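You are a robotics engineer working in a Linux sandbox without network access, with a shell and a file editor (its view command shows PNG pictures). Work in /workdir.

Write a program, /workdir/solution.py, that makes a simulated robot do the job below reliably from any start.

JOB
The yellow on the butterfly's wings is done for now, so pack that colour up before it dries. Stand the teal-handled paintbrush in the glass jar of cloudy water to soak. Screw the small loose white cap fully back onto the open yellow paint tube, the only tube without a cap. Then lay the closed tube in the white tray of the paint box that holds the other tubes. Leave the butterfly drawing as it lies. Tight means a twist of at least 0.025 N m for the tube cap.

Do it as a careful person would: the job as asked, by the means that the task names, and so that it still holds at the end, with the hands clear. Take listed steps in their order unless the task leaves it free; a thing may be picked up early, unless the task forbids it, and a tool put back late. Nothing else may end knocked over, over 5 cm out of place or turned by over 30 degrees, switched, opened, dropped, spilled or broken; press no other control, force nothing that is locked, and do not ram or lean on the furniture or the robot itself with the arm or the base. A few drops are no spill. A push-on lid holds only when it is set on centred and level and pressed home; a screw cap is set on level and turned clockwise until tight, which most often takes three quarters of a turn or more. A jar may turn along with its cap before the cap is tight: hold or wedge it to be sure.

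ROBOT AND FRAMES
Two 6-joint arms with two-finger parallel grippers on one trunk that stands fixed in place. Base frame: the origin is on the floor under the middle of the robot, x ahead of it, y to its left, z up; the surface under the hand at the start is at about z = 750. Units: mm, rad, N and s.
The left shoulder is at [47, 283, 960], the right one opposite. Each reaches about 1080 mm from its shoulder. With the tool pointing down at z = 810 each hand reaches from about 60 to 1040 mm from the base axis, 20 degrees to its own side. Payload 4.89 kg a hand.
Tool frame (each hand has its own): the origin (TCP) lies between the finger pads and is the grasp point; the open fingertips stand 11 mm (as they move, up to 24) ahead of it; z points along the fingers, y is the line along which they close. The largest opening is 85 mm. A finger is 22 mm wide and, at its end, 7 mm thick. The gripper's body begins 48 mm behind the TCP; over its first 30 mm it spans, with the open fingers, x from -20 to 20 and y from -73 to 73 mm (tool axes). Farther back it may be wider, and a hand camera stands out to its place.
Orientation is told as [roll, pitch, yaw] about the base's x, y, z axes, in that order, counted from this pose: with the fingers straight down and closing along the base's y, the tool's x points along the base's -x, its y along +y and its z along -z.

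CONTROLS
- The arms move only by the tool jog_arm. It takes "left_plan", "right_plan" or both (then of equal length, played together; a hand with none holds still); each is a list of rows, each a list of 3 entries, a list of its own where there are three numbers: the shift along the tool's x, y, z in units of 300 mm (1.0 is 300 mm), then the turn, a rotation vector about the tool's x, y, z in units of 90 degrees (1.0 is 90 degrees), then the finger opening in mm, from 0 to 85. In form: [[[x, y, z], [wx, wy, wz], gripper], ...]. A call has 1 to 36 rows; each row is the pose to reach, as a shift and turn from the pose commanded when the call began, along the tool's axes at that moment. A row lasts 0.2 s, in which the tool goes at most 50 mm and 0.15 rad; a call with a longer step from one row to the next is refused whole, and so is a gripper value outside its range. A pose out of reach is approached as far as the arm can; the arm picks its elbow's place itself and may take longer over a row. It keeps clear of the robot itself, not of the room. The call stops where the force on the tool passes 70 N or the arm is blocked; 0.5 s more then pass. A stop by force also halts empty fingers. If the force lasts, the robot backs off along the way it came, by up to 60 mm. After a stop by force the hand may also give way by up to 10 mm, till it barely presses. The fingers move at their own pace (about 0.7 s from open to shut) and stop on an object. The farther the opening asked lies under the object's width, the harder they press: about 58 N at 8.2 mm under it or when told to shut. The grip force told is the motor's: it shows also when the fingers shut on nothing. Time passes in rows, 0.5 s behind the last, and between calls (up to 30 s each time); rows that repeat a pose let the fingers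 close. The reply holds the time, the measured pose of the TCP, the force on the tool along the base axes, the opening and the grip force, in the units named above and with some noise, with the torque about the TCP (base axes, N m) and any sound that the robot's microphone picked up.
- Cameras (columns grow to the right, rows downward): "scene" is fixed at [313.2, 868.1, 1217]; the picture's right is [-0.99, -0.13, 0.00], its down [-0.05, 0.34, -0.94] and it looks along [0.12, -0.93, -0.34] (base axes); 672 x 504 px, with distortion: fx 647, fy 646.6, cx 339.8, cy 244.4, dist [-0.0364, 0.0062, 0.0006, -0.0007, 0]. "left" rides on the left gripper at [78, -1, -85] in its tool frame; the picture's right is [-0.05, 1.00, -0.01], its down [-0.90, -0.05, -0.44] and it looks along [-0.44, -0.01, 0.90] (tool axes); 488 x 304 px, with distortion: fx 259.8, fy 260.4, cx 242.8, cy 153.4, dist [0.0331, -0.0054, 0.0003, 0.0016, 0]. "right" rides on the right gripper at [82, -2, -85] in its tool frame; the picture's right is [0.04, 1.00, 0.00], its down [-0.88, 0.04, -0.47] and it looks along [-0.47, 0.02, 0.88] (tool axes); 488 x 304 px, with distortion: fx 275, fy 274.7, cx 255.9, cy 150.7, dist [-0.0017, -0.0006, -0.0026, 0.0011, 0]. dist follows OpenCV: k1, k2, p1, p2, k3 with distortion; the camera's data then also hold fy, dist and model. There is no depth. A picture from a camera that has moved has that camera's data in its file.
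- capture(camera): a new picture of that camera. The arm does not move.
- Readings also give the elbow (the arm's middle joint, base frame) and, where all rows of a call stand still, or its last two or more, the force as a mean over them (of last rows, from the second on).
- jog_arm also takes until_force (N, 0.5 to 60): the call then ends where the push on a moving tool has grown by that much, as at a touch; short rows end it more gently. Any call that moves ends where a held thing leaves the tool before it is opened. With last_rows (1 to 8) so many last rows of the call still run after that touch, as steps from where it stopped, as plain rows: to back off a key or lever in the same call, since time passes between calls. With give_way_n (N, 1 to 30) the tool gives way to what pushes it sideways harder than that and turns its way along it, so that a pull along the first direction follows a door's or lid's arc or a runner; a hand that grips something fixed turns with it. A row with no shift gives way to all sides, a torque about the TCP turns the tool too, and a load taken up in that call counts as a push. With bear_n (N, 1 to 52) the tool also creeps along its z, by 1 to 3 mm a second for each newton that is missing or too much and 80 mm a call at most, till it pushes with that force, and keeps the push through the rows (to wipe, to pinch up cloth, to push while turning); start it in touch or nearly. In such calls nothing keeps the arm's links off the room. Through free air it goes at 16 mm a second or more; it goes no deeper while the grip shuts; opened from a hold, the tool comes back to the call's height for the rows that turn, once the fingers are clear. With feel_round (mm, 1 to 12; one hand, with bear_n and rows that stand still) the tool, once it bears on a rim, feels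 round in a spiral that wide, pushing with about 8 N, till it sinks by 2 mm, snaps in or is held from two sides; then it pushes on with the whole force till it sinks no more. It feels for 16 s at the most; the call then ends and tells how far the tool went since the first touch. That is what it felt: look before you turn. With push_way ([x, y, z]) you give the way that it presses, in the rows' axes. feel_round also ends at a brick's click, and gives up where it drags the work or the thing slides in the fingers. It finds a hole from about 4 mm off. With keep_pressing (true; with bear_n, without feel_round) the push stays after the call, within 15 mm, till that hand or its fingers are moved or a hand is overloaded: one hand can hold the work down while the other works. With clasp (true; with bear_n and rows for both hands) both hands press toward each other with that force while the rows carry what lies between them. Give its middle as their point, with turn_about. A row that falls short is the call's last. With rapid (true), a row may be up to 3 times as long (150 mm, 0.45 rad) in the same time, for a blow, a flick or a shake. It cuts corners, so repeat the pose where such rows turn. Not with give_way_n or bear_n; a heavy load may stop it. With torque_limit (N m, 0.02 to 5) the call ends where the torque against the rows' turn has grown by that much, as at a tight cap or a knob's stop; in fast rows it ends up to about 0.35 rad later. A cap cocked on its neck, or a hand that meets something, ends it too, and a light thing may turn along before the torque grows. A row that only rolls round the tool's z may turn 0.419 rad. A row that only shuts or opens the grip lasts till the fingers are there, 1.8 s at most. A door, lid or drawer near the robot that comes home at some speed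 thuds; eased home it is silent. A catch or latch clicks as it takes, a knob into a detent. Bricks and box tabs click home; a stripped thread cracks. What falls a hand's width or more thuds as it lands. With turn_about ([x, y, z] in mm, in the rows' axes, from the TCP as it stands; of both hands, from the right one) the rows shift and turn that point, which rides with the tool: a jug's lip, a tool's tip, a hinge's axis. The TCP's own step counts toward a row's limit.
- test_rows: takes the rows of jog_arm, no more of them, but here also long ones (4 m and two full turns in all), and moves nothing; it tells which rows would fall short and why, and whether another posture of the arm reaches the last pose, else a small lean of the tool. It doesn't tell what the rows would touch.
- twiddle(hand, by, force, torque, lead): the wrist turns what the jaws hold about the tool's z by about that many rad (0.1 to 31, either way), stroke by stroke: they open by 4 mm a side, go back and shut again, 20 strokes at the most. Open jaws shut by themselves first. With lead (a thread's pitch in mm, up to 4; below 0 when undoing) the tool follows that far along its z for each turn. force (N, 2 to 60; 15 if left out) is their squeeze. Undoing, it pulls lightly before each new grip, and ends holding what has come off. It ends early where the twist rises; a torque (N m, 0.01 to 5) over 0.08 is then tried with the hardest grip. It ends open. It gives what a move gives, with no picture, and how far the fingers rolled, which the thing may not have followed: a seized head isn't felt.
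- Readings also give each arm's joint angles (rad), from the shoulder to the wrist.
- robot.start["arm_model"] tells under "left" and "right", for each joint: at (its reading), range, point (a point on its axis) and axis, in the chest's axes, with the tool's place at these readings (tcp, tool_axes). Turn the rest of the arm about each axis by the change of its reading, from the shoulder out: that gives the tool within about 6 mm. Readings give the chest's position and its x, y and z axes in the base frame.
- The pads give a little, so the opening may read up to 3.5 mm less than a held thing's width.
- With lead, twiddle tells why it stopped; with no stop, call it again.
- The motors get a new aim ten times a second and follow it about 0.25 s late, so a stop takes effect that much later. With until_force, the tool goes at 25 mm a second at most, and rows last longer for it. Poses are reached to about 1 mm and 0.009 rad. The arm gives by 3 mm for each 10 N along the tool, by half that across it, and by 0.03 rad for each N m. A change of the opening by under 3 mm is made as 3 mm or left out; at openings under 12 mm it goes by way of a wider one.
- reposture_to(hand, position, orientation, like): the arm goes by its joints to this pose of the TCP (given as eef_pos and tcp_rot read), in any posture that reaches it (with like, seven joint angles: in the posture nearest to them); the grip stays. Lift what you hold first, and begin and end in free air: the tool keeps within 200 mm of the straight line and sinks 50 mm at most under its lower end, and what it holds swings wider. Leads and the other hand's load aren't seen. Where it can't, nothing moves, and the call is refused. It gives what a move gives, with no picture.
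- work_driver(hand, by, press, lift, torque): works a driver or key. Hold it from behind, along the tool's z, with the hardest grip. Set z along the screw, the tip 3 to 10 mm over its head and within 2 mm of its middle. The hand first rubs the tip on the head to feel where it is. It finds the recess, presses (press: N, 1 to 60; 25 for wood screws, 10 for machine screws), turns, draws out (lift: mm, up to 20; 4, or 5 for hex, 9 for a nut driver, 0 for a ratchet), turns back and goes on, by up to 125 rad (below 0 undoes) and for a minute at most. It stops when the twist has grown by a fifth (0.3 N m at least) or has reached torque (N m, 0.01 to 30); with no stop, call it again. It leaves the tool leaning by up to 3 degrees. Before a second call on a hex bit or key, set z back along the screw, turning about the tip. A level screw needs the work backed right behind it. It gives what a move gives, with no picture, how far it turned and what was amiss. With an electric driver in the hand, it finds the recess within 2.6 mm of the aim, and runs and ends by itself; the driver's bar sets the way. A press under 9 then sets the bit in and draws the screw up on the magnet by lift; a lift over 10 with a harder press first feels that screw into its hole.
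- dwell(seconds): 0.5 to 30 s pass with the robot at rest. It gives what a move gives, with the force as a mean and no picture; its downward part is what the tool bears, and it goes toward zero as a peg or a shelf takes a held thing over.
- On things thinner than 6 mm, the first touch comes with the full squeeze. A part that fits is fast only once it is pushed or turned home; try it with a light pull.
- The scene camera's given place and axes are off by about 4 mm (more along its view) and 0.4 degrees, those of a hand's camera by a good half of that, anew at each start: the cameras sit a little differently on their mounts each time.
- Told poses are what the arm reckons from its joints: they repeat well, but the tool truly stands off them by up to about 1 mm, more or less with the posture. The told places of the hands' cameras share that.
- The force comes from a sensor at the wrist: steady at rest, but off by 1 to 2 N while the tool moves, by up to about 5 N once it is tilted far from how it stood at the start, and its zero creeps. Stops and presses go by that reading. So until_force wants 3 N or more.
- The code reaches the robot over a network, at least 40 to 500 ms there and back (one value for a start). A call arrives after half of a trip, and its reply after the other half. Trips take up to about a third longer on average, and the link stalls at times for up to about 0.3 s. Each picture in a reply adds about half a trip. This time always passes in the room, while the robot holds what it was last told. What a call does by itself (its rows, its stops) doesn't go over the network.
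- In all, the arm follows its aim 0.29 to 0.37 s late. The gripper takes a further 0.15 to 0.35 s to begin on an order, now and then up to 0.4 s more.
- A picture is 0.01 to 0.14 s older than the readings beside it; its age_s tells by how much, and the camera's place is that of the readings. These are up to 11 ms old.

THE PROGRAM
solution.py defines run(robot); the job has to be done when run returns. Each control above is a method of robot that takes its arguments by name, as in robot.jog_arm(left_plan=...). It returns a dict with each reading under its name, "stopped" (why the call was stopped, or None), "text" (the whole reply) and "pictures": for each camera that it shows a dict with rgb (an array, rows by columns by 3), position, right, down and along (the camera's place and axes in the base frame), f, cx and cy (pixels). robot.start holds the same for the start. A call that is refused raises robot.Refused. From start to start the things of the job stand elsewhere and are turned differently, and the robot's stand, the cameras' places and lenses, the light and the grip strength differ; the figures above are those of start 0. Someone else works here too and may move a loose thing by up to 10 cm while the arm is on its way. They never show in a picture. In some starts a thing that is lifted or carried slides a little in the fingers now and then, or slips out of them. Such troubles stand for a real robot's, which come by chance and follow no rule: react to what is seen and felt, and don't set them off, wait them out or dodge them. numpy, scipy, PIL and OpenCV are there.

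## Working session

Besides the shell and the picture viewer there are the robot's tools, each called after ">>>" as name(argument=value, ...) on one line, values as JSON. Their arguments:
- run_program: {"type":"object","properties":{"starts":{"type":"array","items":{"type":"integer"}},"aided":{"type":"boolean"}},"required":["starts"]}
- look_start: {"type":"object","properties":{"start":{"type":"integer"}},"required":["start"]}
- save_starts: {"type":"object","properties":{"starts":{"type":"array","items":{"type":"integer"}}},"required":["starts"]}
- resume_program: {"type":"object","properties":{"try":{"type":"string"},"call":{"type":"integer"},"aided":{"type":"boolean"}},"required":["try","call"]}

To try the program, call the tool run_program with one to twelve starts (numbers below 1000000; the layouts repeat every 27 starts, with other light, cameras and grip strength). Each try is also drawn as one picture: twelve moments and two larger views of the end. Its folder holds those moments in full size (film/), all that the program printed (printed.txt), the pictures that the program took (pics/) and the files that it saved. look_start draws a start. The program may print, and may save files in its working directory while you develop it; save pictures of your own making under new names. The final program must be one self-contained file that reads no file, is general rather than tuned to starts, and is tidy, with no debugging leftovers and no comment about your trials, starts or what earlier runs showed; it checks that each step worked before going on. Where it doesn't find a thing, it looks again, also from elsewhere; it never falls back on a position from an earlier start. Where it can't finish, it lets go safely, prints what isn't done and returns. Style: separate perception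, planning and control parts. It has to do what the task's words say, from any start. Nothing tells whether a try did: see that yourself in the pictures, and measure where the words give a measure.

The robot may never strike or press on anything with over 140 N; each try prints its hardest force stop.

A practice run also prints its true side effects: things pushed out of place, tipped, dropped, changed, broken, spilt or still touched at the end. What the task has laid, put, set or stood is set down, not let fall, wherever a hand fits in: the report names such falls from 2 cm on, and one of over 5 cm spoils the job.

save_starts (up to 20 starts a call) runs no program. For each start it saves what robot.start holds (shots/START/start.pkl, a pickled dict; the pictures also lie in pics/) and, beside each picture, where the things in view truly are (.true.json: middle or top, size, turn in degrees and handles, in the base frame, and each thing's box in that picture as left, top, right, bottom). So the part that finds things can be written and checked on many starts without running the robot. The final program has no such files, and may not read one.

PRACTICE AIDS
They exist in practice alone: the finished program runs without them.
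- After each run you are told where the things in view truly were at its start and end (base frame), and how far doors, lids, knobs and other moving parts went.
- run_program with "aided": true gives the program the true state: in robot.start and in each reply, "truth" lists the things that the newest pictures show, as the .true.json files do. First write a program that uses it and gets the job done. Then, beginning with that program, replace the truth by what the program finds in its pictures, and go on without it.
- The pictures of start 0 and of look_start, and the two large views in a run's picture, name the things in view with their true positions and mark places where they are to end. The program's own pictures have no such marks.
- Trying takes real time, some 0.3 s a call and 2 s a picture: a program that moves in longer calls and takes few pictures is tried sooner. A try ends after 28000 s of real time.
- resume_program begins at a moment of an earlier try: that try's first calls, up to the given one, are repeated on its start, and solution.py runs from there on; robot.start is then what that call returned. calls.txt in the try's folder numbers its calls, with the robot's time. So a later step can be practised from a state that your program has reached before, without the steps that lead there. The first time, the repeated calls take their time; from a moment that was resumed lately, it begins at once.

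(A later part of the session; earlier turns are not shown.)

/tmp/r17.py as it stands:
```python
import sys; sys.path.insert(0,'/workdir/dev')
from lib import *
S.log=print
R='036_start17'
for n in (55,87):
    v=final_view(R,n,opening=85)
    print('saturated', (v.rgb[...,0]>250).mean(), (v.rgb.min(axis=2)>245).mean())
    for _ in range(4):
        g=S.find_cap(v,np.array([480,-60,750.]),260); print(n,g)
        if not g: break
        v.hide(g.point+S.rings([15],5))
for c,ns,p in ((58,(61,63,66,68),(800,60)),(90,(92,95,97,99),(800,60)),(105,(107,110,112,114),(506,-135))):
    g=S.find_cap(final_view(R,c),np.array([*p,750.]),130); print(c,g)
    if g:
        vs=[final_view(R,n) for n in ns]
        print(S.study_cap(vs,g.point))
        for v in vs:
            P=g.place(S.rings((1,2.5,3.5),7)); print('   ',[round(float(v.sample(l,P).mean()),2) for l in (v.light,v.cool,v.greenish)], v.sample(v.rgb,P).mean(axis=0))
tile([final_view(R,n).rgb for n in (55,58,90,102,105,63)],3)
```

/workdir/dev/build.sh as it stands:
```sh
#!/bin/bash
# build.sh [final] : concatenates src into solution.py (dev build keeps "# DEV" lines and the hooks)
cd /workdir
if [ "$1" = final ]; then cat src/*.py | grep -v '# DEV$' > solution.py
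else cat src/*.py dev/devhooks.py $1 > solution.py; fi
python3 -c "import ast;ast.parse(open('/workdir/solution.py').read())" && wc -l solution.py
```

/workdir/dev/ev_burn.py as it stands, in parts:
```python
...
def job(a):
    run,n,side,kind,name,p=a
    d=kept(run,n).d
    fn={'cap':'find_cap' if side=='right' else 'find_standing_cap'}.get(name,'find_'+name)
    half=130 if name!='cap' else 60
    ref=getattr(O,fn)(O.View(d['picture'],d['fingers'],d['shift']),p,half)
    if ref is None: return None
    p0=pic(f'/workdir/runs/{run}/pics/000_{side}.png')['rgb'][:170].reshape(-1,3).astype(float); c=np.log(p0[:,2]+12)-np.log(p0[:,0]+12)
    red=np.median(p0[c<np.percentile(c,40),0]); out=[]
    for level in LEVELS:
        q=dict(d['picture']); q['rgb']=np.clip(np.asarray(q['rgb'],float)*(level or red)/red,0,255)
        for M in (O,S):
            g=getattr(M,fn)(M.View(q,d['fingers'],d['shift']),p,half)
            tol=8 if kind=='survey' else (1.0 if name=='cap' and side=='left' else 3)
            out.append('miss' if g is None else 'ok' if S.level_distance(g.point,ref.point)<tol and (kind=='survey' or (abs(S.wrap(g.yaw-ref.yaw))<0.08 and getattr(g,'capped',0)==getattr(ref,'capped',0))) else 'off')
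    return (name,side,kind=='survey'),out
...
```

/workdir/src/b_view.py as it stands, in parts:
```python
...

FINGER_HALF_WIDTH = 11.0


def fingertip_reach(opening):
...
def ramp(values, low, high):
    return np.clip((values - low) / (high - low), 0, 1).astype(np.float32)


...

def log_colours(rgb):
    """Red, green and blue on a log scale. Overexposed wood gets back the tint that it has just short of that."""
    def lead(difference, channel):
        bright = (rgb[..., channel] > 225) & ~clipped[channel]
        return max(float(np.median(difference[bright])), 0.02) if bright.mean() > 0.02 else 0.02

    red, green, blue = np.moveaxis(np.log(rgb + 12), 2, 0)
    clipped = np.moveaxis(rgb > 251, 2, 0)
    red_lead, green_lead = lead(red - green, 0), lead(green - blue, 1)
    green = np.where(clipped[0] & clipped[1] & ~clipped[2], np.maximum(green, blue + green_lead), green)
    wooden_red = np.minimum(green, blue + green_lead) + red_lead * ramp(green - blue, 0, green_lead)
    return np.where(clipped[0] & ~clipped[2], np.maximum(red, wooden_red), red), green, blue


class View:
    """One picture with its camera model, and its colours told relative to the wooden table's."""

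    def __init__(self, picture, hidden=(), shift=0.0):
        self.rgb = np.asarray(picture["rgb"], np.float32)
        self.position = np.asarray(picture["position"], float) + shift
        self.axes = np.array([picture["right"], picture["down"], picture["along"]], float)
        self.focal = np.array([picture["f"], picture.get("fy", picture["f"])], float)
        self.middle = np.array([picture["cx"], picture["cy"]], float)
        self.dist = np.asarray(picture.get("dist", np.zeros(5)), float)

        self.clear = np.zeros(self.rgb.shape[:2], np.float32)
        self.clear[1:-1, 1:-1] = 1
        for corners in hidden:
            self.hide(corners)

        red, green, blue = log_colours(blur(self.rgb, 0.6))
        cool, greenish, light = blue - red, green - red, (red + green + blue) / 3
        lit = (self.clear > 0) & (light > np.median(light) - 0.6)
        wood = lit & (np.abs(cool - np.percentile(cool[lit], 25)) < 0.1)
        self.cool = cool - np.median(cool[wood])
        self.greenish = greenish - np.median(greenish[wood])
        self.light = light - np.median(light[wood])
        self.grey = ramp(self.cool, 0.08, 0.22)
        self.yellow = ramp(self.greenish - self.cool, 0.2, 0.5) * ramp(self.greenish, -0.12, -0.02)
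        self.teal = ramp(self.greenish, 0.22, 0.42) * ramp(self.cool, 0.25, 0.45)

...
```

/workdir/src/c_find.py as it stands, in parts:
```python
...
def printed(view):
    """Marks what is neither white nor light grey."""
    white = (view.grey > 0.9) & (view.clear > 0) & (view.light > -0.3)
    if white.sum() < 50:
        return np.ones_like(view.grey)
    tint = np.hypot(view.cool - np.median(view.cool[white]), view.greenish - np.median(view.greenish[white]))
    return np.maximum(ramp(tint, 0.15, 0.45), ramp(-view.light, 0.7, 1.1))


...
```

View /tmp/a.png

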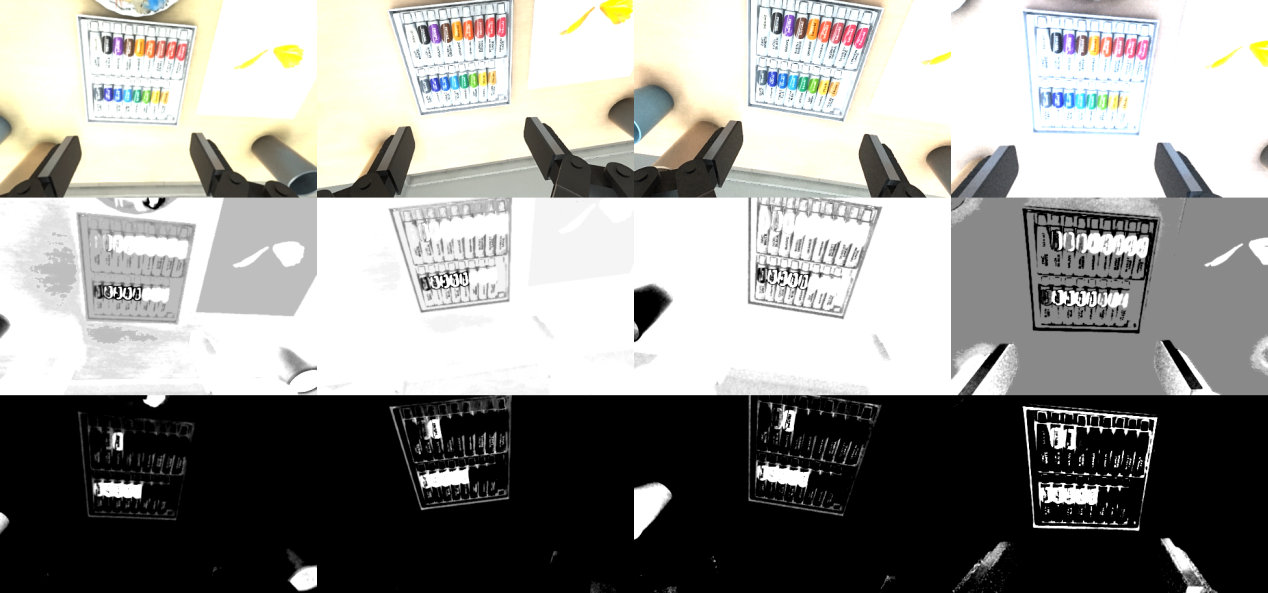

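```bash
cd /workdir && python - <<'E'
p='src/b_view.py'; s=open(p).read()
s=s.replace("FINGER_HALF_WIDTH = 11.0\n","FINGER_HALF_WIDTH = 11.0\nCLIPPED = 251\n")
s=s.replace("clipped = np.moveaxis(rgb > 251, 2, 0)","clipped = np.moveaxis(rgb > CLIPPED, 2, 0)")
s=s.replace("lit = (self.clear > 0) & (light > np.median(light) - 0.6)","lit = (self.clear > 0) & (light > np.median(light) - 0.6) & (self.rgb.min(axis=2) < CLIPPED)")
open(p,'w').write(s)
p='src/c_find.py'; s=open(p).read()
s=s.replace("    return np.maximum(ramp(tint, 0.15, 0.45), ramp(-view.light, 0.7, 1.1))","    return np.maximum(ramp(tint, 0.15, 0.45), ramp(-view.light, 0.7, 1.1)) * ramp(view.rgb.min(axis=2), CLIPPED, 230)")
open(p,'w').write(s)
E
timeout 200 python dev/ev_tray.py; sed -i 's/for M in (O,S):/for M in (S,):/; s/LEVELS\[i\/\/2\]}{.on.\[i%2\]}/LEVELS[i]}/' dev/ev_burn.py; timeout 370 python dev/ev_burn.py
```

```text
real 29 missed 0 across>3 0 >20 0 median [0.05 0.06 0.03] max [4.56 0.24 3.19]
255 29 missed 0 across>3 0 >20 0 median [0.1  0.13 0.06] max [4.77 0.49 3.15]
285 29 missed 5 across>3 0 >20 0 median [0.21 0.21 0.17] max [1.82 0.62 2.02]
320 29 missed 7 across>3 2 >20 0 median [0.27 0.3  0.19] max [2.44 7.11 2.1 ]
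043_start19 [ 856.12 -357.97  753.  ] Pose(point=array([ 901.48, -292.61,  753.  ]), yaw=np.float64(6.222361882495944), score=0.0)
043_start21 [ 903.21 -311.77  745.8 ] Pose(point=array([ 948.45, -246.33,  745.8 ]), yaw=np.float64(6.224065425392632), score=0.0)
('brush', 'left', False) 28 0 m0 o0 | 255 m0 o0 | 285 m2 o1
('brush', 'left', True) 14 0 m0 o0 | 255 m1 o0 | 285 m2 o0
('cap', 'left', False) 45 0 m0 o0 | 255 m2 o0 | 285 m10 o2
('cap', 'right', False) 16 0 m0 o0 | 255 m0 o0 | 285 m1 o3
('cap', 'right', True) 16 0 m0 o0 | 255 m0 o0 | 285 m0 o1
('jar', 'left', False) 28 0 m0 o0 | 255 m0 o0 | 285 m0 o0
('jar', 'left', True) 14 0 m0 o0 | 255 m0 o0 | 285 m1 o0
('tray', 'right', False) 14 0 m0 o0 | 255 m0 o0 | 285 m2 o0
('tray', 'right', True) 14 0 m0 o0 | 255 m0 o0 | 285 m0 o0
('tube', 'right', False) 88 0 m0 o0 | 255 m0 o0 | 285 m0 o1
('tube', 'right', True) 29 0 m0 o0 | 255 m0 o0 | 285 m1 o0
```

```bash
cd /workdir && python /tmp/r17.py | cut -c1-140 | grep -v "^    "; python dev/ev_speck.py | grep -vE "at \[(6[4-8][0-9]|789|80[0-9])\." | cut -c1-140 | head -30
```

```text
saturated 0.8529713114754098 0.21191490509059535
55 Pose(point=array([ 502.42, -135.64,  750.  ]), yaw=np.float64(0.0), score=np.float64(2.7997307777404785))
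55 Pose(point=array([594.26, -16.63, 750.  ]), yaw=np.float64(0.0), score=np.float64(2.7459046840667725))
55 Pose(point=array([546.38, -58.44, 750.  ]), yaw=np.float64(0.0), score=np.float64(2.7122111320495605))
55 Pose(point=array([650.44,  -8.72, 750.  ]), yaw=np.float64(0.0), score=np.float64(2.6548311710357666))
saturated 0.8596918140638481 0.33806082830025885
87 Pose(point=array([ 383.08, -272.75,  750.  ]), yaw=np.float64(0.0), score=np.float64(2.7231364250183105))
87 Pose(point=array([ 465.03, -121.43,  750.  ]), yaw=np.float64(0.0), score=np.float64(2.640920400619507))
87 Pose(point=array([601.53,  31.35, 750.  ]), yaw=np.float64(0.0), score=np.float64(2.622708320617676))
87 Pose(point=array([489.36, -75.38, 750.  ]), yaw=np.float64(0.0), score=np.float64(2.567978620529175))
58 None
90 None
105 Pose(point=array([ 502.69, -135.54,  750.  ]), yaw=np.float64(0.0), score=np.float64(2.934544563293457))
specks [np.float64(2.94), np.float64(2.86), np.float64(2.66), np.float64(2.94)]
ring [0.21, 0.39, 0.25, 0.4]
broad 0.32245934
('upright', Pose(point=array([ 504.9 , -135.48,  750.  ]), yaw=0.0, score=0.0))
1404 1362 291
037_start19 123 survey at [496. -43.] old None new ([497.0, -42.0], 2.37)
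037_start19 398 survey at [ 630. -331.] old None new ([628.0, -328.0], 2.38)
```

```bash
cd /workdir && python - <<'E'
p='src/b_view.py'; s=open(p).read()
old=s[s.index("def log_colours"):s.index("class View:")]
s=s.replace(old,'''def log_colours(rgb):
    """Red, green and blue on a log scale. Overexposed wood gets its tint back as long as its blue is not clipped."""
    def lead(difference, channel):
        bright = (rgb[..., channel] > 225) & ~clipped[channel]
        return max(float(np.median(difference[bright])), 0.02) if bright.mean() > 0.02 else 0.02

    red, green, blue = np.moveaxis(np.log(rgb + 12), 2, 0)
    clipped = np.moveaxis(rgb > CLIPPED, 2, 0)
    red_lead, green_lead = lead(red - green, 0), lead(green - blue, 1)
    mend = clipped[0] * ramp(rgb[..., 2], 255, 235)
    green = green + mend * clipped[1] * np.maximum(blue + green_lead - green, 0)
    wooden_red = np.minimum(green, blue + green_lead) + red_lead * ramp(green - blue, 0, green_lead)
    return red + mend * np.maximum(wooden_red - red, 0), green, blue


''')
open(p,'w').write(s)
E
python /tmp/r17.py | cut -c1-140 | grep -v "^    "; timeout 100 python dev/ev_tray.py | head -4; timeout 400 python dev/ev_burn.py
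```

```text
saturated 0.8529713114754098 0.21191490509059535
55 Pose(point=array([ 500.51, -134.73,  750.  ]), yaw=np.float64(0.0), score=np.float64(2.5981030464172363))
55 Pose(point=array([458.61, -42.81, 750.  ]), yaw=np.float64(0.0), score=np.float64(2.4543700218200684))
55 None
saturated 0.8596918140638481 0.33806082830025885
87 Pose(point=array([459.67, -34.78, 750.  ]), yaw=np.float64(0.0), score=np.float64(2.4456140995025635))
87 None
58 None
90 None
105 Pose(point=array([ 502.36, -135.94,  750.  ]), yaw=np.float64(0.0), score=np.float64(2.9357190132141113))
specks [np.float64(2.97), np.float64(2.86), np.float64(2.94)]
ring [0.19, 0.39, 0.4]
broad 0.29978085
('upright', Pose(point=array([ 505.22, -135.58,  750.  ]), yaw=0.0, score=0.0))
real 29 missed 0 across>3 0 >20 0 median [0.05 0.06 0.03] max [4.55 0.23 3.19]
255 29 missed 0 across>3 0 >20 0 median [0.1  0.12 0.1 ] max [4.77 0.58 3.15]
285 29 missed 5 across>3 0 >20 0 median [0.25 0.2  0.13] max [1.87 0.86 2.  ]
320 29 missed 5 across>3 2 >20 0 median [0.25 0.18 0.16] max [2.49 7.17 2.11]
('brush', 'left', False) 28 0 m0 o0 | 255 m0 o0 | 285 m2 o1
('brush', 'left', True) 14 0 m0 o0 | 255 m1 o0 | 285 m2 o0
('cap', 'left', False) 45 0 m0 o0 | 255 m2 o0 | 285 m11 o1
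('cap', 'right', False) 16 0 m0 o0 | 255 m0 o1 | 285 m1 o4
('cap', 'right', True) 16 0 m0 o0 | 255 m0 o0 | 285 m1 o0
('jar', 'left', False) 28 0 m0 o0 | 255 m0 o0 | 285 m1 o0
('jar', 'left', True) 14 0 m0 o0 | 255 m0 o0 | 285 m1 o0
('tray', 'right', False) 14 0 m0 o0 | 255 m0 o0 | 285 m2 o0
('tray', 'right', True) 14 0 m0 o0 | 255 m0 o0 | 285 m0 o0
('tube', 'right', False) 88 0 m0 o0 | 255 m0 o0 | 285 m0 o1
('tube', 'right', True) 29 0 m0 o0 | 255 m0 o0 | 285 m1 o0
```

```bash
cd /workdir && dev/build.sh final && awk 'length>120' solution.py; grep -nE "[^._]log\(|DEV|trace\(|state\(|open\(|pickle|truth|_burnt" solution.py
```

```text
1751 solution.py
```

>>> run_program(starts=[2000,2001,2002,2003,2004,2005,2006,2007,2008,2009,2010,2011])

```text
start 2000: the program ran to its end; ended at 460 s after 253 calls; force stops 0; side effects: none; picture: runs/044_start2000/film.png
truly, at the start (base frame, mm): teal paintbrush middle [494.0, 250.0, 754.0], turned 3.0 degrees; water jar middle [365.0, 330.0, 797.0], turned 100.0 degrees; lemon yellow paint tube middle [452.0, -3.0, 756.0], turned -88.0 degrees; moulded tube tray middle [868.0, -293.0, 758.0], turned -89.0 degrees; butterfly drawing middle [783.0, -64.0, 751.0], its own corners [[632.0, 38.0, 752.0], [637.0, -172.0, 752.0], [934.0, -166.0, 752.0], [929.0, 44.0, 752.0]], 100% lying open; eraser middle [543.0, 175.0, 756.0], turned -64.0 degrees; colour test sheet middle [658.0, 332.0, 751.0], its own corners [[544.0, 392.0, 752.0], [564.0, 245.0, 752.0], [772.0, 273.0, 752.0], [752.0, 420.0, 752.0]], 100% lying open; sketching pencil middle [697.0, 144.0, 754.0], turned -93.0 degrees; tube cap middle [458.0, -102.0, 757.0], turned -45.0 degrees; paint-stained palette middle [677.0, -315.0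, 759.0], turned -63.0 degrees; ruler middle [706.0, 512.0, 752.0], turned 29.0 degrees
truly, at the end (base frame, mm): teal paintbrush middle [360.0, 353.0, 839.0], turned 57.0 degrees; water jar middle [365.0, 330.0, 797.0], turned 100.0 degrees; lemon yellow paint tube middle [909.0, -220.0, 761.0], turned 91.0 degrees; moulded tube tray middle [868.0, -293.0, 758.0], turned -89.0 degrees; butterfly drawing middle [783.0, -64.0, 751.0], its own corners [[632.0, 38.0, 752.0], [637.0, -172.0, 752.0], [934.0, -166.0, 752.0], [929.0, 44.0, 752.0]], 100% lying open; colour test sheet middle [658.0, 332.0, 751.0], its own corners [[544.0, 392.0, 752.0], [564.0, 245.0, 752.0], [772.0, 273.0, 752.0], [752.0, 420.0, 752.0]], 100% lying open; eraser middle [543.0, 175.0, 756.0], turned -64.0 degrees; paint-stained palette middle [677.0, -315.0, 759.0], turned -63.0 degrees; ruler middle [706.0, 512.0, 752.0], turned 29.0 degrees; mixing dish middle [739.0, -507.0, 761.0], turned -120.0 degrees; cotton rag middle [660.0, -631.0, 756.0], its own corners [[576.0, -592.0, 752.0], [580.0, -695.0, 771.0], [723.0, -634.0, 765.0], [738.0, -561.0, 752.0]], 53% lying open
The cap is tight: it holds a twist of 0.100 N m.

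start 2001: the program ran to its end; ended at 450 s after 217 calls; force stops 0; side effects: none; picture: runs/044_start2001/film.png
truly, at the start (base frame, mm): teal paintbrush middle [517.0, 318.0, 759.0], turned -173.0 degrees; water jar middle [411.0, 272.0, 801.0], turned -175.0 degrees; lemon yellow paint tube middle [481.0, 62.0, 760.0], turned -87.0 degrees; moulded tube tray middle [909.0, -208.0, 763.0], turned -86.0 degrees; butterfly drawing middle [814.0, 18.0, 756.0], its own corners [[659.0, 113.0, 757.0], [673.0, -97.0, 757.0], [969.0, -77.0, 757.0], [955.0, 133.0, 757.0]], 100% lying open; paint-stained palette middle [707.0, -231.0, 764.0], turned -79.0 degrees; tube cap middle [498.0, -47.0, 762.0], turned -47.0 degrees; tube cap middle [830.0, -175.0, 765.0], turned 94.0 degrees; tube cap middle [831.0, -192.0, 765.0], turned 94.0 degrees; tube cap middle [829.0, -158.0, 765.0], turned 94.0 degrees; tube cap middle [832.0, -209.0, 765.0], turned 94.0 degrees; tube cap middle [829.0, -141.0, 765.0], turned 94.0 degrees; tube cap middle [834.0, -226.0, 765.0], turned 94.0 degrees; eraser middle [667.0, 275.0, 761.0], turned -72.0 degrees; tube cap middle [835.0, -243.0, 765.0], turned 94.0 degrees; tube cap middle [835.0, -260.0, 765.0], turned 94.0 degrees
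truly, at the end (base frame, mm): teal paintbrush middle [405.0, 294.0, 843.0], turned 156.0 degrees; water jar middle [411.0, 272.0, 801.0], turned -175.0 degrees; lemon yellow paint tube middle [948.0, -131.0, 765.0], turned 97.0 degrees; moulded tube tray middle [909.0, -208.0, 763.0], turned -86.0 degrees; butterfly drawing middle [814.0, 18.0, 756.0], its own corners [[659.0, 113.0, 757.0], [673.0, -97.0, 757.0], [969.0, -77.0, 757.0], [955.0, 133.0, 757.0]], 100% lying open; colour test sheet middle [670.0, 408.0, 756.0], its own corners [[554.0, 461.0, 757.0], [580.0, 316.0, 757.0], [787.0, 354.0, 757.0], [760.0, 499.0, 757.0]], 100% lying open; eraser middle [667.0, 275.0, 761.0], turned -72.0 degrees; mixing dish middle [726.0, -419.0, 766.0], turned -84.0 degrees; paint-stained palette middle [707.0, -231.0, 764.0], turned -79.0 degrees; sketching pencil middle [718.0, 221.0, 759.0], turned -91.0 degrees; cotton rag middle [717.0, -555.0, 761.0], its own corners [[632.0, -519.0, 756.0], [641.0, -623.0, 776.0], [781.0, -554.0, 770.0], [792.0, -481.0, 757.0]], 53% lying open
The cap is tight: it holds a twist of 0.122 N m.

start 2002: the program ran to its end; ended at 728 s after 369 calls; force stops 0; side effects: none; picture: runs/044_start2002/film.png
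truly, at the start (base frame, mm): teal paintbrush middle [540.0, 237.0, 756.0], turned 3.0 degrees; water jar middle [414.0, 106.0, 798.0], turned 10.0 degrees; lemon yellow paint tube middle [497.0, -16.0, 757.0], turned -90.0 degrees; moulded tube tray middle [910.0, -307.0, 759.0], turned -89.0 degrees; butterfly drawing middle [826.0, -77.0, 753.0], its own corners [[676.0, 25.0, 753.0], [680.0, -185.0, 753.0], [976.0, -180.0, 753.0], [973.0, 30.0, 753.0]], 100% lying open; eraser middle [649.0, 203.0, 758.0], turned -112.0 degrees; tube cap middle [502.0, -125.0, 758.0], turned -88.0 degrees; sketching pencil middle [740.0, 131.0, 756.0], turned -94.0 degrees; colour test sheet middle [702.0, 319.0, 753.0], its own corners [[588.0, 379.0, 753.0], [608.0, 232.0, 753.0], [816.0, 259.0, 753.0], [797.0, 406.0, 753.0]], 100% lying open
truly, at the end (base frame, mm): teal paintbrush middle [405.0, 127.0, 840.0], turned 99.0 degrees; water jar middle [414.0, 106.0, 798.0], turned 10.0 degrees; lemon yellow paint tube middle [953.0, -233.0, 762.0], turned 91.0 degrees; moulded tube tray middle [910.0, -307.0, 759.0], turned -89.0 degrees; butterfly drawing middle [826.0, -77.0, 753.0], its own corners [[676.0, 25.0, 753.0], [680.0, -185.0, 753.0], [976.0, -180.0, 753.0], [973.0, 30.0, 753.0]], 100% lying open; colour test sheet middle [702.0, 319.0, 753.0], its own corners [[588.0, 379.0, 753.0], [608.0, 232.0, 753.0], [816.0, 259.0, 753.0], [797.0, 406.0, 753.0]], 100% lying open; paint-stained palette middle [712.0, -326.0, 761.0], turned -77.0 degrees; eraser middle [649.0, 203.0, 758.0], turned -112.0 degrees; ruler middle [706.0, 498.0, 754.0], turned 14.0 degrees; mixing dish middle [722.0, -497.0, 763.0], turned -65.0 degrees
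Setback: the left arm stopped on its way: it fell short.
Setback: the cap is not in the fingers.
The cap is tight: it holds a twist of 0.136 N m.

start 2003: the program ran to its end; ended at 708 s after 373 calls; force stops 0; side effects: none; picture: runs/044_start2003/film.png
truly, at the start (base frame, mm): teal paintbrush middle [563.0, 177.0, 753.0], turned -6.0 degrees; water jar middle [504.0, 404.0, 796.0], turned 39.0 degrees; lemon yellow paint tube middle [490.0, -65.0, 755.0], turned -96.0 degrees; moulded tube tray middle [858.0, -414.0, 757.0], turned -97.0 degrees; butterfly drawing middle [808.0, -175.0, 750.0], its own corners [[673.0, -52.0, 751.0], [647.0, -261.0, 751.0], [942.0, -297.0, 751.0], [968.0, -89.0, 751.0]], 100% lying open; tube cap middle [504.0, -166.0, 756.0], turned -138.0 degrees; paint-stained palette middle [666.0, -400.0, 759.0], turned -139.0 degrees; tube cap middle [792.0, -333.0, 759.0], turned 83.0 degrees; tube cap middle [789.0, -350.0, 759.0], turned 83.0 degrees; tube cap middle [786.0, -367.0, 759.0], turned 83.0 degrees; tube cap middle [785.0, -384.0, 759.0], turned 83.0 degrees; crimson lake paint tube middle [828.0, -338.0, 759.0], turned 83.0 degrees; scarlet lake paint tube middle [825.0, -355.0, 759.0], turned 83.0 degrees; tube cap middle [782.0, -401.0, 759.0], turned 83.0 degrees; burnt sienna paint tube middle [822.0, -372.0, 759.0], turned 83.0 degrees; tube cap middle [781.0, -418.0, 759.0], turned 83.0 degrees
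truly, at the end (base frame, mm): teal paintbrush middle [503.0, 427.0, 838.0], turned 10.0 degrees; water jar middle [504.0, 404.0, 796.0], turned 39.0 degrees; lemon yellow paint tube middle [911.0, -348.0, 759.0], turned 83.0 degrees; moulded tube tray middle [858.0, -414.0, 757.0], turned -97.0 degrees; butterfly drawing middle [808.0, -175.0, 750.0], its own corners [[673.0, -52.0, 751.0], [647.0, -261.0, 751.0], [942.0, -297.0, 751.0], [968.0, -89.0, 751.0]], 100% lying open; paint-stained palette middle [666.0, -400.0, 759.0], turned -139.0 degrees; mixing dish middle [705.0, -585.0, 761.0], turned -84.0 degrees; tube cap middle [778.0, -435.0, 759.0], turned 83.0 degrees; colour test sheet middle [740.0, 235.0, 750.0], its own corners [[636.0, 310.0, 751.0], [635.0, 162.0, 751.0], [845.0, 160.0, 751.0], [846.0, 308.0, 751.0]], 100% lying open; tube cap middle [782.0, -401.0, 759.0], turned 83.0 degrees; tube cap middle [781.0, -418.0, 759.0], turned 83.0 degrees; tube cap middle [776.0, -452.0, 759.0], turned 83.0 degrees
Setback: the tube was coming loose in the fingers.
The cap is tight: it holds a twist of 0.061 N m.

start 2004: the program ran to its end; ended at 559 s after 250 calls; force stops 0; side effects: none; picture: runs/044_start2004/film.png
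truly, at the start (base frame, mm): teal paintbrush middle [508.0, 215.0, 750.0], turned -177.0 degrees; water jar middle [293.0, 386.0, 792.0], turned 1.0 degrees; lemon yellow paint tube middle [454.0, -37.0, 751.0], turned -92.0 degrees; moulded tube tray middle [860.0, -340.0, 753.0], turned -91.0 degrees; butterfly drawing middle [783.0, -108.0, 747.0], its own corners [[635.0, -1.0, 747.0], [633.0, -211.0, 747.0], [930.0, -214.0, 747.0], [932.0, -4.0, 747.0]], 100% lying open; eraser middle [567.0, 174.0, 752.0], turned -96.0 degrees; paint-stained palette middle [660.0, -353.0, 755.0], turned -49.0 degrees; colour test sheet middle [670.0, 292.0, 747.0], its own corners [[558.0, 355.0, 747.0], [573.0, 208.0, 747.0], [782.0, 229.0, 747.0], [767.0, 376.0, 747.0]], 100% lying open; tube cap middle [467.0, -127.0, 752.0], turned -60.0 degrees; tube cap middle [784.0, -284.0, 756.0], turned 89.0 degrees; tube cap middle [785.0, -267.0, 756.0], turned 89.0 degrees; tube cap middle [783.0, -301.0, 756.0], turned 89.0 degrees; tube cap middle [784.0, -318.0, 756.0], turned 89.0 degrees; tube cap middle [783.0, -335.0, 756.0], turned 89.0 degrees; tube cap middle [784.0, -352.0, 756.0], turned 89.0 degrees; sketching pencil middle [703.0, 103.0, 750.0], turned -95.0 degrees
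truly, at the end (base frame, mm): teal paintbrush middle [281.0, 406.0, 835.0], turned 141.0 degrees; water jar middle [293.0, 386.0, 792.0], turned 1.0 degrees; lemon yellow paint tube middle [904.0, -268.0, 756.0], turned 91.0 degrees; moulded tube tray middle [860.0, -340.0, 753.0], turned -91.0 degrees; butterfly drawing middle [783.0, -108.0, 747.0], its own corners [[635.0, -1.0, 747.0], [633.0, -211.0, 747.0], [930.0, -214.0, 747.0], [932.0, -4.0, 747.0]], 100% lying open; paint-stained palette middle [660.0, -353.0, 755.0], turned -49.0 degrees; eraser middle [567.0, 174.0, 752.0], turned -96.0 degrees; mixing dish middle [642.0, -525.0, 757.0], turned -101.0 degrees; colour test sheet middle [670.0, 292.0, 747.0], its own corners [[558.0, 355.0, 747.0], [573.0, 208.0, 747.0], [782.0, 229.0, 747.0], [767.0, 376.0, 747.0]], 100% lying open; tube cap middle [782.0, -387.0, 756.0], turned 89.0 degrees; tube cap middle [783.0, -370.0, 756.0], turned 89.0 degrees; tube cap middle [783.0, -404.0, 756.0], turned 89.0 degrees
The cap is tight: it holds a twist of 0.097 N m.

start 2005: the program ran to its end; ended at 503 s after 244 calls; force stops 0; side effects: none; picture: runs/044_start2005/film.png
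truly, at the start (base frame, mm): teal paintbrush middle [533.0, 216.0, 753.0], turned -4.0 degrees; water jar middle [361.0, 265.0, 796.0], turned -38.0 degrees; lemon yellow paint tube middle [457.0, -29.0, 755.0], turned -96.0 degrees; moulded tube tray middle [833.0, -370.0, 757.0], turned -96.0 degrees; butterfly drawing middle [778.0, -131.0, 750.0], its own corners [[641.0, -11.0, 751.0], [619.0, -220.0, 751.0], [914.0, -251.0, 751.0], [936.0, -42.0, 751.0]], 100% lying open; eraser middle [599.0, 165.0, 755.0], turned -78.0 degrees; paint-stained palette middle [635.0, -376.0, 758.0], turned -135.0 degrees; tube cap middle [756.0, -358.0, 759.0], turned 84.0 degrees; tube cap middle [759.0, -341.0, 759.0], turned 84.0 degrees; tube cap middle [755.0, -375.0, 759.0], turned 84.0 degrees; tube cap middle [760.0, -324.0, 759.0], turned 84.0 degrees; tube cap middle [753.0, -392.0, 759.0], turned 84.0 degrees; tube cap middle [762.0, -307.0, 759.0], turned 84.0 degrees; tube cap middle [751.0, -409.0, 759.0], turned 84.0 degrees; tube cap middle [765.0, -290.0, 759.0], turned 84.0 degrees; tube cap middle [750.0, -426.0, 759.0], turned 84.0 degrees
truly, at the end (base frame, mm): teal paintbrush middle [353.0, 286.0, 838.0], turned 104.0 degrees; water jar middle [361.0, 265.0, 796.0], turned -38.0 degrees; lemon yellow paint tube middle [883.0, -303.0, 759.0], turned 85.0 degrees; moulded tube tray middle [833.0, -370.0, 757.0], turned -96.0 degrees; butterfly drawing middle [778.0, -131.0, 750.0], its own corners [[641.0, -11.0, 751.0], [619.0, -220.0, 751.0], [914.0, -251.0, 751.0], [936.0, -42.0, 751.0]], 100% lying open; paint-stained palette middle [635.0, -376.0, 758.0], turned -135.0 degrees; eraser middle [599.0, 165.0, 755.0], turned -78.0 degrees;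 colour test sheet middle [703.0, 278.0, 750.0], its own corners [[598.0, 351.0, 751.0], [599.0, 203.0, 751.0], [809.0, 204.0, 751.0], [808.0, 352.0, 751.0]], 100% lying open; mixing dish middle [687.0, -552.0, 760.0], turned -49.0 degrees; tube cap middle [751.0, -409.0, 759.0], turned 84.0 degrees; tube cap middle [750.0, -426.0, 759.0], turned 84.0 degrees; tube cap middle [753.0, -392.0, 759.0], turned 84.0 degrees; tube cap middle [755.0, -375.0, 759.0], turned 84.0 degrees; tube cap middle [756.0, -358.0, 759.0], turned 84.0 degrees; tube cap middle [759.0, -341.0, 759.0], turned 84.0 degrees; tube cap middle [760.0, -324.0, 759.0], turned 84.0 degrees
The cap is tight: it holds a twist of 0.067 N m.

start 2006: the program ran to its end; ended at 459 s after 256 calls; force stops 0; side effects: none; picture: runs/044_start2006/film.png
truly, at the start (base frame, mm): teal paintbrush middle [489.0, 245.0, 757.0], turned 2.0 degrees; water jar middle [359.0, 227.0, 800.0], turned 98.0 degrees; lemon yellow paint tube middle [446.0, -7.0, 759.0], turned -91.0 degrees; moulded tube tray middle [856.0, -304.0, 761.0], turned -90.0 degrees; butterfly drawing middle [776.0, -73.0, 754.0], its own corners [[627.0, 32.0, 755.0], [628.0, -178.0, 755.0], [925.0, -178.0, 755.0], [924.0, 32.0, 755.0]], 100% lying open; eraser middle [632.0, 210.0, 759.0], turned -113.0 degrees; colour test sheet middle [658.0, 325.0, 754.0], its own corners [[545.0, 387.0, 755.0], [562.0, 240.0, 755.0], [771.0, 264.0, 755.0], [753.0, 411.0, 755.0]], 100% lying open; paint-stained palette middle [653.0, -318.0, 762.0], turned -114.0 degrees; tube cap middle [458.0, -99.0, 760.0], turned -105.0 degrees; tube cap middle [780.0, -232.0, 763.0], turned 90.0 degrees; tube cap middle [779.0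, -249.0, 763.0], turned 90.0 degrees; sketching pencil middle [693.0, 136.0, 757.0], turned -94.0 degrees; tube cap middle [779.0, -267.0, 763.0], turned 90.0 degrees; tube cap middle [780.0, -284.0, 763.0], turned 90.0 degrees; tube cap middle [779.0, -301.0, 763.0], turned 90.0 degrees; tube cap middle [780.0, -318.0, 763.0], turned 90.0 degrees
truly, at the end (base frame, mm): teal paintbrush middle [352.0, 248.0, 842.0], turned 22.0 degrees; water jar middle [359.0, 226.0, 800.0], turned 98.0 degrees; lemon yellow paint tube middle [899.0, -233.0, 763.0], turned 89.0 degrees; moulded tube tray middle [856.0, -304.0, 761.0], turned -90.0 degrees; butterfly drawing middle [776.0, -73.0, 754.0], its own corners [[627.0, 32.0, 755.0], [628.0, -178.0, 755.0], [925.0, -178.0, 755.0], [924.0, 32.0, 755.0]], 100% lying open; paint-stained palette middle [653.0, -318.0, 762.0], turned -114.0 degrees; colour test sheet middle [658.0, 325.0, 754.0], its own corners [[545.0, 387.0, 755.0], [562.0, 240.0, 755.0], [771.0, 264.0, 755.0], [753.0, 411.0, 755.0]], 100% lying open; eraser middle [632.0, 210.0, 759.0], turned -113.0 degrees; mixing dish middle [666.0, -515.0, 764.0], turned -114.0 degrees; ruler middle [653.0, 552.0, 755.0], turned 3.0 degrees; cotton rag middle [642.0, -638.0, 759.0], its own corners [[559.0, -597.0, 755.0], [561.0, -701.0, 774.0], [706.0, -642.0, 768.0], [721.0, -569.0, 755.0]], 53% lying open; tube cap middle [780.0, -369.0, 763.0], turned 90.0 degrees; tube cap middle [779.0, -352.0, 763.0], turned 90.0 degrees; tube cap middle [779.0, -335.0, 763.0], turned 90.0 degrees
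The cap is tight: it holds a twist of 0.071 N m.

start 2007: the program ran to its end; ended at 466 s after 236 calls; force stops 0; side effects: none; picture: runs/044_start2007/film.png
truly, at the start (base frame, mm): teal paintbrush middle [528.0, 241.0, 744.0], turned -178.0 degrees; water jar middle [406.0, 258.0, 787.0], turned -24.0 degrees; lemon yellow paint tube middle [463.0, -8.0, 745.0], turned -92.0 degrees; moulded tube tray middle [858.0, -325.0, 748.0], turned -93.0 degrees; butterfly drawing middle [789.0, -91.0, 741.0], its own corners [[646.0, 21.0, 742.0], [636.0, -189.0, 742.0], [933.0, -202.0, 742.0], [942.0, 8.0, 742.0]], 100% lying open; paint-stained palette middle [656.0, -323.0, 749.0], turned -147.0 degrees; eraser middle [592.0, 166.0, 746.0], turned -29.0 degrees; tube cap middle [782.0, -318.0, 750.0], turned 87.0 degrees; tube cap middle [783.0, -301.0, 750.0], turned 87.0 degrees; tube cap middle [782.0, -335.0, 750.0], turned 87.0 degrees; tube cap middle [783.0, -284.0, 750.0], turned 87.0 degrees; tube cap middle [780.0, -352.0, 750.0], turned 87.0 degrees; tube cap middle [779.0, -370.0, 750.0], turned 87.0 degrees; tube cap middle [784.0, -267.0, 750.0], turned 87.0 degrees; tube cap middle [779.0, -387.0, 750.0], turned 87.0 degrees; tube cap middle [786.0, -250.0, 750.0], turned 87.0 degrees
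truly, at the end (base frame, mm): teal paintbrush middle [401.0, 281.0, 829.0], turned 163.0 degrees; water jar middle [406.0, 258.0, 787.0], turned -24.0 degrees; lemon yellow paint tube middle [905.0, -254.0, 750.0], turned 88.0 degrees; moulded tube tray middle [858.0, -325.0, 748.0], turned -93.0 degrees; butterfly drawing middle [789.0, -91.0, 741.0], its own corners [[646.0, 21.0, 742.0], [636.0, -189.0, 742.0], [933.0, -202.0, 742.0], [942.0, 8.0, 742.0]], 100% lying open; paint-stained palette middle [656.0, -323.0, 749.0], turned -147.0 degrees; colour test sheet middle [690.0, 313.0, 741.0], its own corners [[580.0, 379.0, 742.0], [590.0, 232.0, 742.0], [800.0, 246.0, 742.0], [790.0, 394.0, 742.0]], 100% lying open; eraser middle [592.0, 166.0, 746.0], turned -29.0 degrees; ruler middle [689.0, 472.0, 742.0], turned 3.0 degrees; mixing dish middle [729.0, -505.0, 751.0], turned -47.0 degrees; cotton rag middle [629.0, -649.0, 746.0], its own corners [[548.0, -604.0, 741.0], [545.0, -708.0, 761.0], [692.0, -656.0, 755.0], [711.0, -584.0, 742.0]], 53% lying open; tube cap middle [779.0, -387.0, 750.0], turned 87.0 degrees; tube cap middle [779.0, -370.0, 750.0], turned 87.0 degrees; tube cap middle [780.0, -352.0, 750.0], turned 87.0 degrees
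The cap is tight: it holds a twist of 0.095 N m.

start 2008: the program ran to its end; ended at 429 s after 234 calls; force stops 0; side effects: none; picture: runs/044_start2008/film.png
truly, at the start (base frame, mm): teal paintbrush middle [495.0, 285.0, 756.0], turned 4.0 degrees; water jar middle [382.0, 350.0, 799.0], turned 48.0 degrees; lemon yellow paint tube middle [461.0, 36.0, 757.0], turned -84.0 degrees; moulded tube tray middle [883.0, -249.0, 760.0], turned -88.0 degrees; butterfly drawing middle [794.0, -21.0, 753.0], its own corners [[641.0, 77.0, 754.0], [650.0, -133.0, 754.0], [947.0, -120.0, 754.0], [938.0, 90.0, 754.0]], 100% lying open; tube cap middle [467.0, -62.0, 759.0], turned -122.0 degrees; colour test sheet middle [660.0, 372.0, 753.0], its own corners [[545.0, 429.0, 754.0], [568.0, 283.0, 754.0], [775.0, 315.0, 754.0], [753.0, 461.0, 754.0]], 100% lying open; paint-stained palette middle [686.0, -271.0, 761.0], turned -45.0 degrees; eraser middle [582.0, 243.0, 758.0], turned -49.0 degrees; ruler middle [624.0, 558.0, 754.0], turned 19.0 degrees; tube cap middle [805.0, -180.0, 762.0], turned 92.0 degrees; tube cap middle [804.0, -198.0, 762.0], turned 92.0 degrees; tube cap middle [805.0, -215.0, 762.0], turned 92.0 degrees; stone paperweight middle [773.0, 546.0, 766.0], turned -48.0 degrees; tube cap middle [806.0, -232.0, 762.0], turned 92.0 degrees; tube cap middle [806.0, -249.0, 762.0], turned 92.0 degrees
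truly, at the end (base frame, mm): teal paintbrush middle [374.0, 371.0, 841.0], turned 22.0 degrees; water jar middle [382.0, 350.0, 799.0], turned 48.0 degrees; lemon yellow paint tube middle [924.0, -175.0, 762.0], turned 93.0 degrees; moulded tube tray middle [883.0, -249.0, 760.0], turned -88.0 degrees; butterfly drawing middle [794.0, -21.0, 753.0], its own corners [[641.0, 77.0, 754.0], [650.0, -133.0, 754.0], [947.0, -120.0, 754.0], [938.0, 90.0, 754.0]], 100% lying open; eraser middle [582.0, 243.0, 758.0], turned -49.0 degrees; colour test sheet middle [660.0, 372.0, 753.0], its own corners [[545.0, 429.0, 754.0], [568.0, 283.0, 754.0], [775.0, 315.0, 754.0], [753.0, 461.0, 754.0]], 100% lying open; ruler middle [624.0, 558.0, 754.0], turned 19.0 degrees; paint-stained palette middle [686.0, -271.0, 761.0], turned -45.0 degrees; mixing dish middle [752.0, -462.0, 763.0], turned -95.0 degrees; cotton rag middle [683.0, -592.0, 758.0], its own corners [[598.0, -554.0, 753.0], [604.0, -657.0, 773.0], [746.0, -593.0, 767.0], [759.0, -520.0, 754.0]], 53% lying open; sketching pencil middle [703.0, 184.0, 756.0], turned -92.0 degrees
The cap is tight: it holds a twist of 0.074 N m.

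start 2009: the program ran to its end; ended at 528 s after 292 calls; force stops 0; side effects: none; picture: runs/044_start2009/film.png
truly, at the start (base frame, mm): teal paintbrush middle [507.0, 304.0, 747.0], turned 5.0 degrees; water jar middle [377.0, 304.0, 790.0], turned 21.0 degrees; lemon yellow paint tube middle [477.0, 53.0, 748.0], turned -85.0 degrees; moulded tube tray middle [901.0, -226.0, 751.0], turned -87.0 degrees; butterfly drawing middle [809.0, 1.0, 744.0], its own corners [[655.0, 98.0, 745.0], [666.0, -112.0, 745.0], [963.0, -96.0, 745.0], [952.0, 114.0, 745.0]], 100% lying open; eraser middle [571.0, 246.0, 749.0], turned -19.0 degrees; paint-stained palette middle [713.0, -243.0, 752.0], turned -145.0 degrees; tube cap middle [505.0, -41.0, 750.0], turned -139.0 degrees; colour test sheet middle [671.0, 393.0, 744.0], its own corners [[555.0, 448.0, 745.0], [580.0, 302.0, 745.0], [787.0, 337.0, 745.0], [762.0, 483.0, 745.0]], 100% lying open; tube cap middle [821.0, -175.0, 753.0], turned 93.0 degrees; tube cap middle [822.0, -192.0, 753.0], turned 93.0 degrees; tube cap middle [822.0, -158.0, 753.0], turned 93.0 degrees; tube cap middle [824.0, -209.0, 753.0], turned 93.0 degrees; tube cap middle [824.0, -226.0, 753.0], turned 93.0 degrees; tube cap middle [826.0, -243.0, 753.0], turned 93.0 degrees; mixing dish middle [692.0, -410.0, 754.0], turned -44.0 degrees
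truly, at the end (base frame, mm): teal paintbrush middle [369.0, 325.0, 832.0], turned 21.0 degrees; water jar middle [377.0, 304.0, 790.0], turned 21.0 degrees; lemon yellow paint tube middle [940.0, -152.0, 753.0], turned 94.0 degrees; moulded tube tray middle [901.0, -226.0, 751.0], turned -87.0 degrees; butterfly drawing middle [809.0, 1.0, 744.0], its own corners [[655.0, 98.0, 745.0], [666.0, -112.0, 745.0], [963.0, -96.0, 745.0], [952.0, 114.0, 745.0]], 100% lying open; eraser middle [571.0, 246.0, 749.0], turned -19.0 degrees; colour test sheet middle [671.0, 393.0, 744.0], its own corners [[555.0, 448.0, 745.0], [580.0, 302.0, 745.0], [787.0, 337.0, 745.0], [762.0, 483.0, 745.0]], 100% lying open; mixing dish middle [692.0, -410.0, 754.0], turned -44.0 degrees; paint-stained palette middle [713.0, -243.0, 752.0], turned -145.0 degrees; cotton rag middle [704.0, -570.0, 749.0], its own corners [[620.0, -534.0, 744.0], [627.0, -637.0, 764.0], [768.0, -571.0, 758.0], [780.0, -497.0, 745.0]], 53% lying open; sketching pencil middle [716.0, 206.0, 747.0], turned -91.0 degrees; ruler middle [691.0, 597.0, 745.0], turned 16.0 degrees
The cap is tight: it holds a twist of 0.106 N m.

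start 2010: the program ran to its end; ended at 992 s after 517 calls; force stops 0; side effects: none; picture: runs/044_start2010/film.png
truly, at the start (base frame, mm): teal paintbrush middle [552.0, 237.0, 763.0], turned -178.0 degrees; water jar middle [400.0, 233.0, 806.0], turned 31.0 degrees; lemon yellow paint tube middle [491.0, -14.0, 765.0], turned -92.0 degrees; moulded tube tray middle [891.0, -325.0, 767.0], turned -92.0 degrees; butterfly drawing middle [818.0, -91.0, 760.0], its own corners [[673.0, 19.0, 761.0], [667.0, -191.0, 761.0], [964.0, -200.0, 761.0], [970.0, 10.0, 761.0]], 100% lying open; paint-stained palette middle [695.0, -322.0, 768.0], turned -89.0 degrees; tube cap middle [816.0, -267.0, 769.0], turned 88.0 degrees; tube cap middle [815.0, -284.0, 769.0], turned 88.0 degrees; tube cap middle [818.0, -250.0, 769.0], turned 88.0 degrees; tube cap middle [815.0, -302.0, 769.0], turned 88.0 degrees; tube cap middle [814.0, -319.0, 769.0], turned 88.0 degrees; tube cap middle [815.0, -336.0, 769.0], turned 88.0 degrees; tube cap middle [506.0, -117.0, 766.0], turned -89.0 degrees; tube cap middle [813.0, -353.0, 769.0], turned 88.0 degrees; tube cap middle [813.0, -370.0, 769.0], turned 88.0 degrees; scarlet lake paint tube middle [852.0, -268.0, 769.0], turned 88.0 degrees
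truly, at the end (base frame, mm): teal paintbrush middle [391.0, 254.0, 848.0], turned 154.0 degrees; water jar middle [400.0, 233.0, 806.0], turned 31.0 degrees; lemon yellow paint tube middle [493.0, -13.0, 765.0], turned 89.0 degrees; moulded tube tray middle [891.0, -325.0, 767.0], turned -92.0 degrees; butterfly drawing middle [818.0, -91.0, 760.0], its own corners [[673.0, 19.0, 761.0], [667.0, -191.0, 761.0], [964.0, -200.0, 761.0], [970.0, 10.0, 761.0]], 100% lying open; paint-stained palette middle [695.0, -322.0, 768.0], turned -89.0 degrees; colour test sheet middle [713.0, 311.0, 760.0], its own corners [[603.0, 376.0, 761.0], [615.0, 229.0, 761.0], [824.0, 246.0, 761.0], [812.0, 393.0, 761.0]], 100% lying open; ruler middle [735.0, 503.0, 761.0], turned 19.0 degrees; mixing dish middle [741.0, -506.0, 770.0], turned -47.0 degrees; eraser middle [703.0, 182.0, 765.0], turned -63.0 degrees
The cap is tight: it holds a twist of 0.104 N m.
Setback: the right hand has no clear way.
Setback: the right hand has no clear way.
Setback: the right hand has no clear way.
Setback: the right hand has no clear way.
Setback: the right hand has no clear way.
Setback: the right hand has no clear way.
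Setback: the right hand has no clear way.
Not done: the tube is closed, but not in its tray.

start 2011: the program ran to its end; ended at 620 s after 292 calls; force stops 0; side effects: none; picture: runs/044_start2011/film.png
truly, at the start (base frame, mm): teal paintbrush middle [542.0, 156.0, 758.0], turned -5.0 degrees; water jar middle [551.0, 387.0, 801.0], turned 64.0 degrees; lemon yellow paint tube middle [470.0, -87.0, 759.0], turned -94.0 degrees; moulded tube tray middle [843.0, -433.0, 762.0], turned -97.0 degrees; butterfly drawing middle [790.0, -194.0, 755.0], its own corners [[654.0, -73.0, 756.0], [631.0, -281.0, 756.0], [926.0, -315.0, 756.0], [949.0, -106.0, 756.0]], 100% lying open; eraser middle [593.0, 98.0, 760.0], turned -48.0 degrees; paint-stained palette middle [644.0, -422.0, 763.0], turned -80.0 degrees; tube cap middle [463.0, -196.0, 761.0], turned -93.0 degrees; colour test sheet middle [719.0, 216.0, 755.0], its own corners [[614.0, 289.0, 756.0], [614.0, 142.0, 756.0], [824.0, 142.0, 756.0], [824.0, 290.0, 756.0]], 100% lying open; tube cap middle [776.0, -352.0, 764.0], turned 83.0 degrees; tube cap middle [773.0, -369.0, 764.0], turned 83.0 degrees; tube cap middle [771.0, -386.0, 764.0], turned 83.0 degrees; tube cap middle [770.0, -403.0, 764.0], turned 83.0 degrees; sketching pencil middle [732.0, 24.0, 758.0], turned -101.0 degrees; tube cap middle [767.0, -420.0, 764.0], turned 84.0 degrees; tube cap middle [766.0, -437.0, 764.0], turned 83.0 degrees
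truly, at the end (base frame, mm): teal paintbrush middle [552.0, 410.0, 842.0], turned 3.0 degrees; water jar middle [551.0, 387.0, 801.0], turned 64.0 degrees; lemon yellow paint tube middle [893.0, -366.0, 765.0], turned 83.0 degrees; moulded tube tray middle [843.0, -433.0, 762.0], turned -97.0 degrees; butterfly drawing middle [790.0, -194.0, 755.0], its own corners [[654.0, -73.0, 756.0], [631.0, -281.0, 756.0], [926.0, -315.0, 756.0], [949.0, -106.0, 756.0]], 100% lying open; paint-stained palette middle [644.0, -422.0, 763.0], turned -80.0 degrees; mixing dish middle [615.0, -621.0, 765.0], turned -100.0 degrees; tube cap middle [767.0, -420.0, 764.0], turned 84.0 degrees; eraser middle [593.0, 98.0, 760.0], turned -48.0 degrees; tube cap middle [770.0, -403.0, 764.0], turned 83.0 degrees; tube cap middle [771.0, -386.0, 764.0], turned 83.0 degrees; tube cap middle [766.0, -437.0, 764.0], turned 83.0 degrees; tube cap middle [763.0, -454.0, 764.0], turned 83.0 degrees; tube cap middle [773.0, -369.0, 764.0], turned 83.0 degrees; colour test sheet middle [719.0, 216.0, 755.0], its own corners [[614.0, 289.0, 756.0], [614.0, 142.0, 756.0], [824.0, 142.0, 756.0], [824.0, 290.0, 756.0]], 100% lying open; tube cap middle [761.0, -471.0, 764.0], turned 83.0 degrees
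Setback: the right arm stopped on its way: stopped in row 3 (right hand): the held thing left the tool; the commanded pose is now the measured one.
The cap is tight: it holds a twist of 0.087 N m.
```

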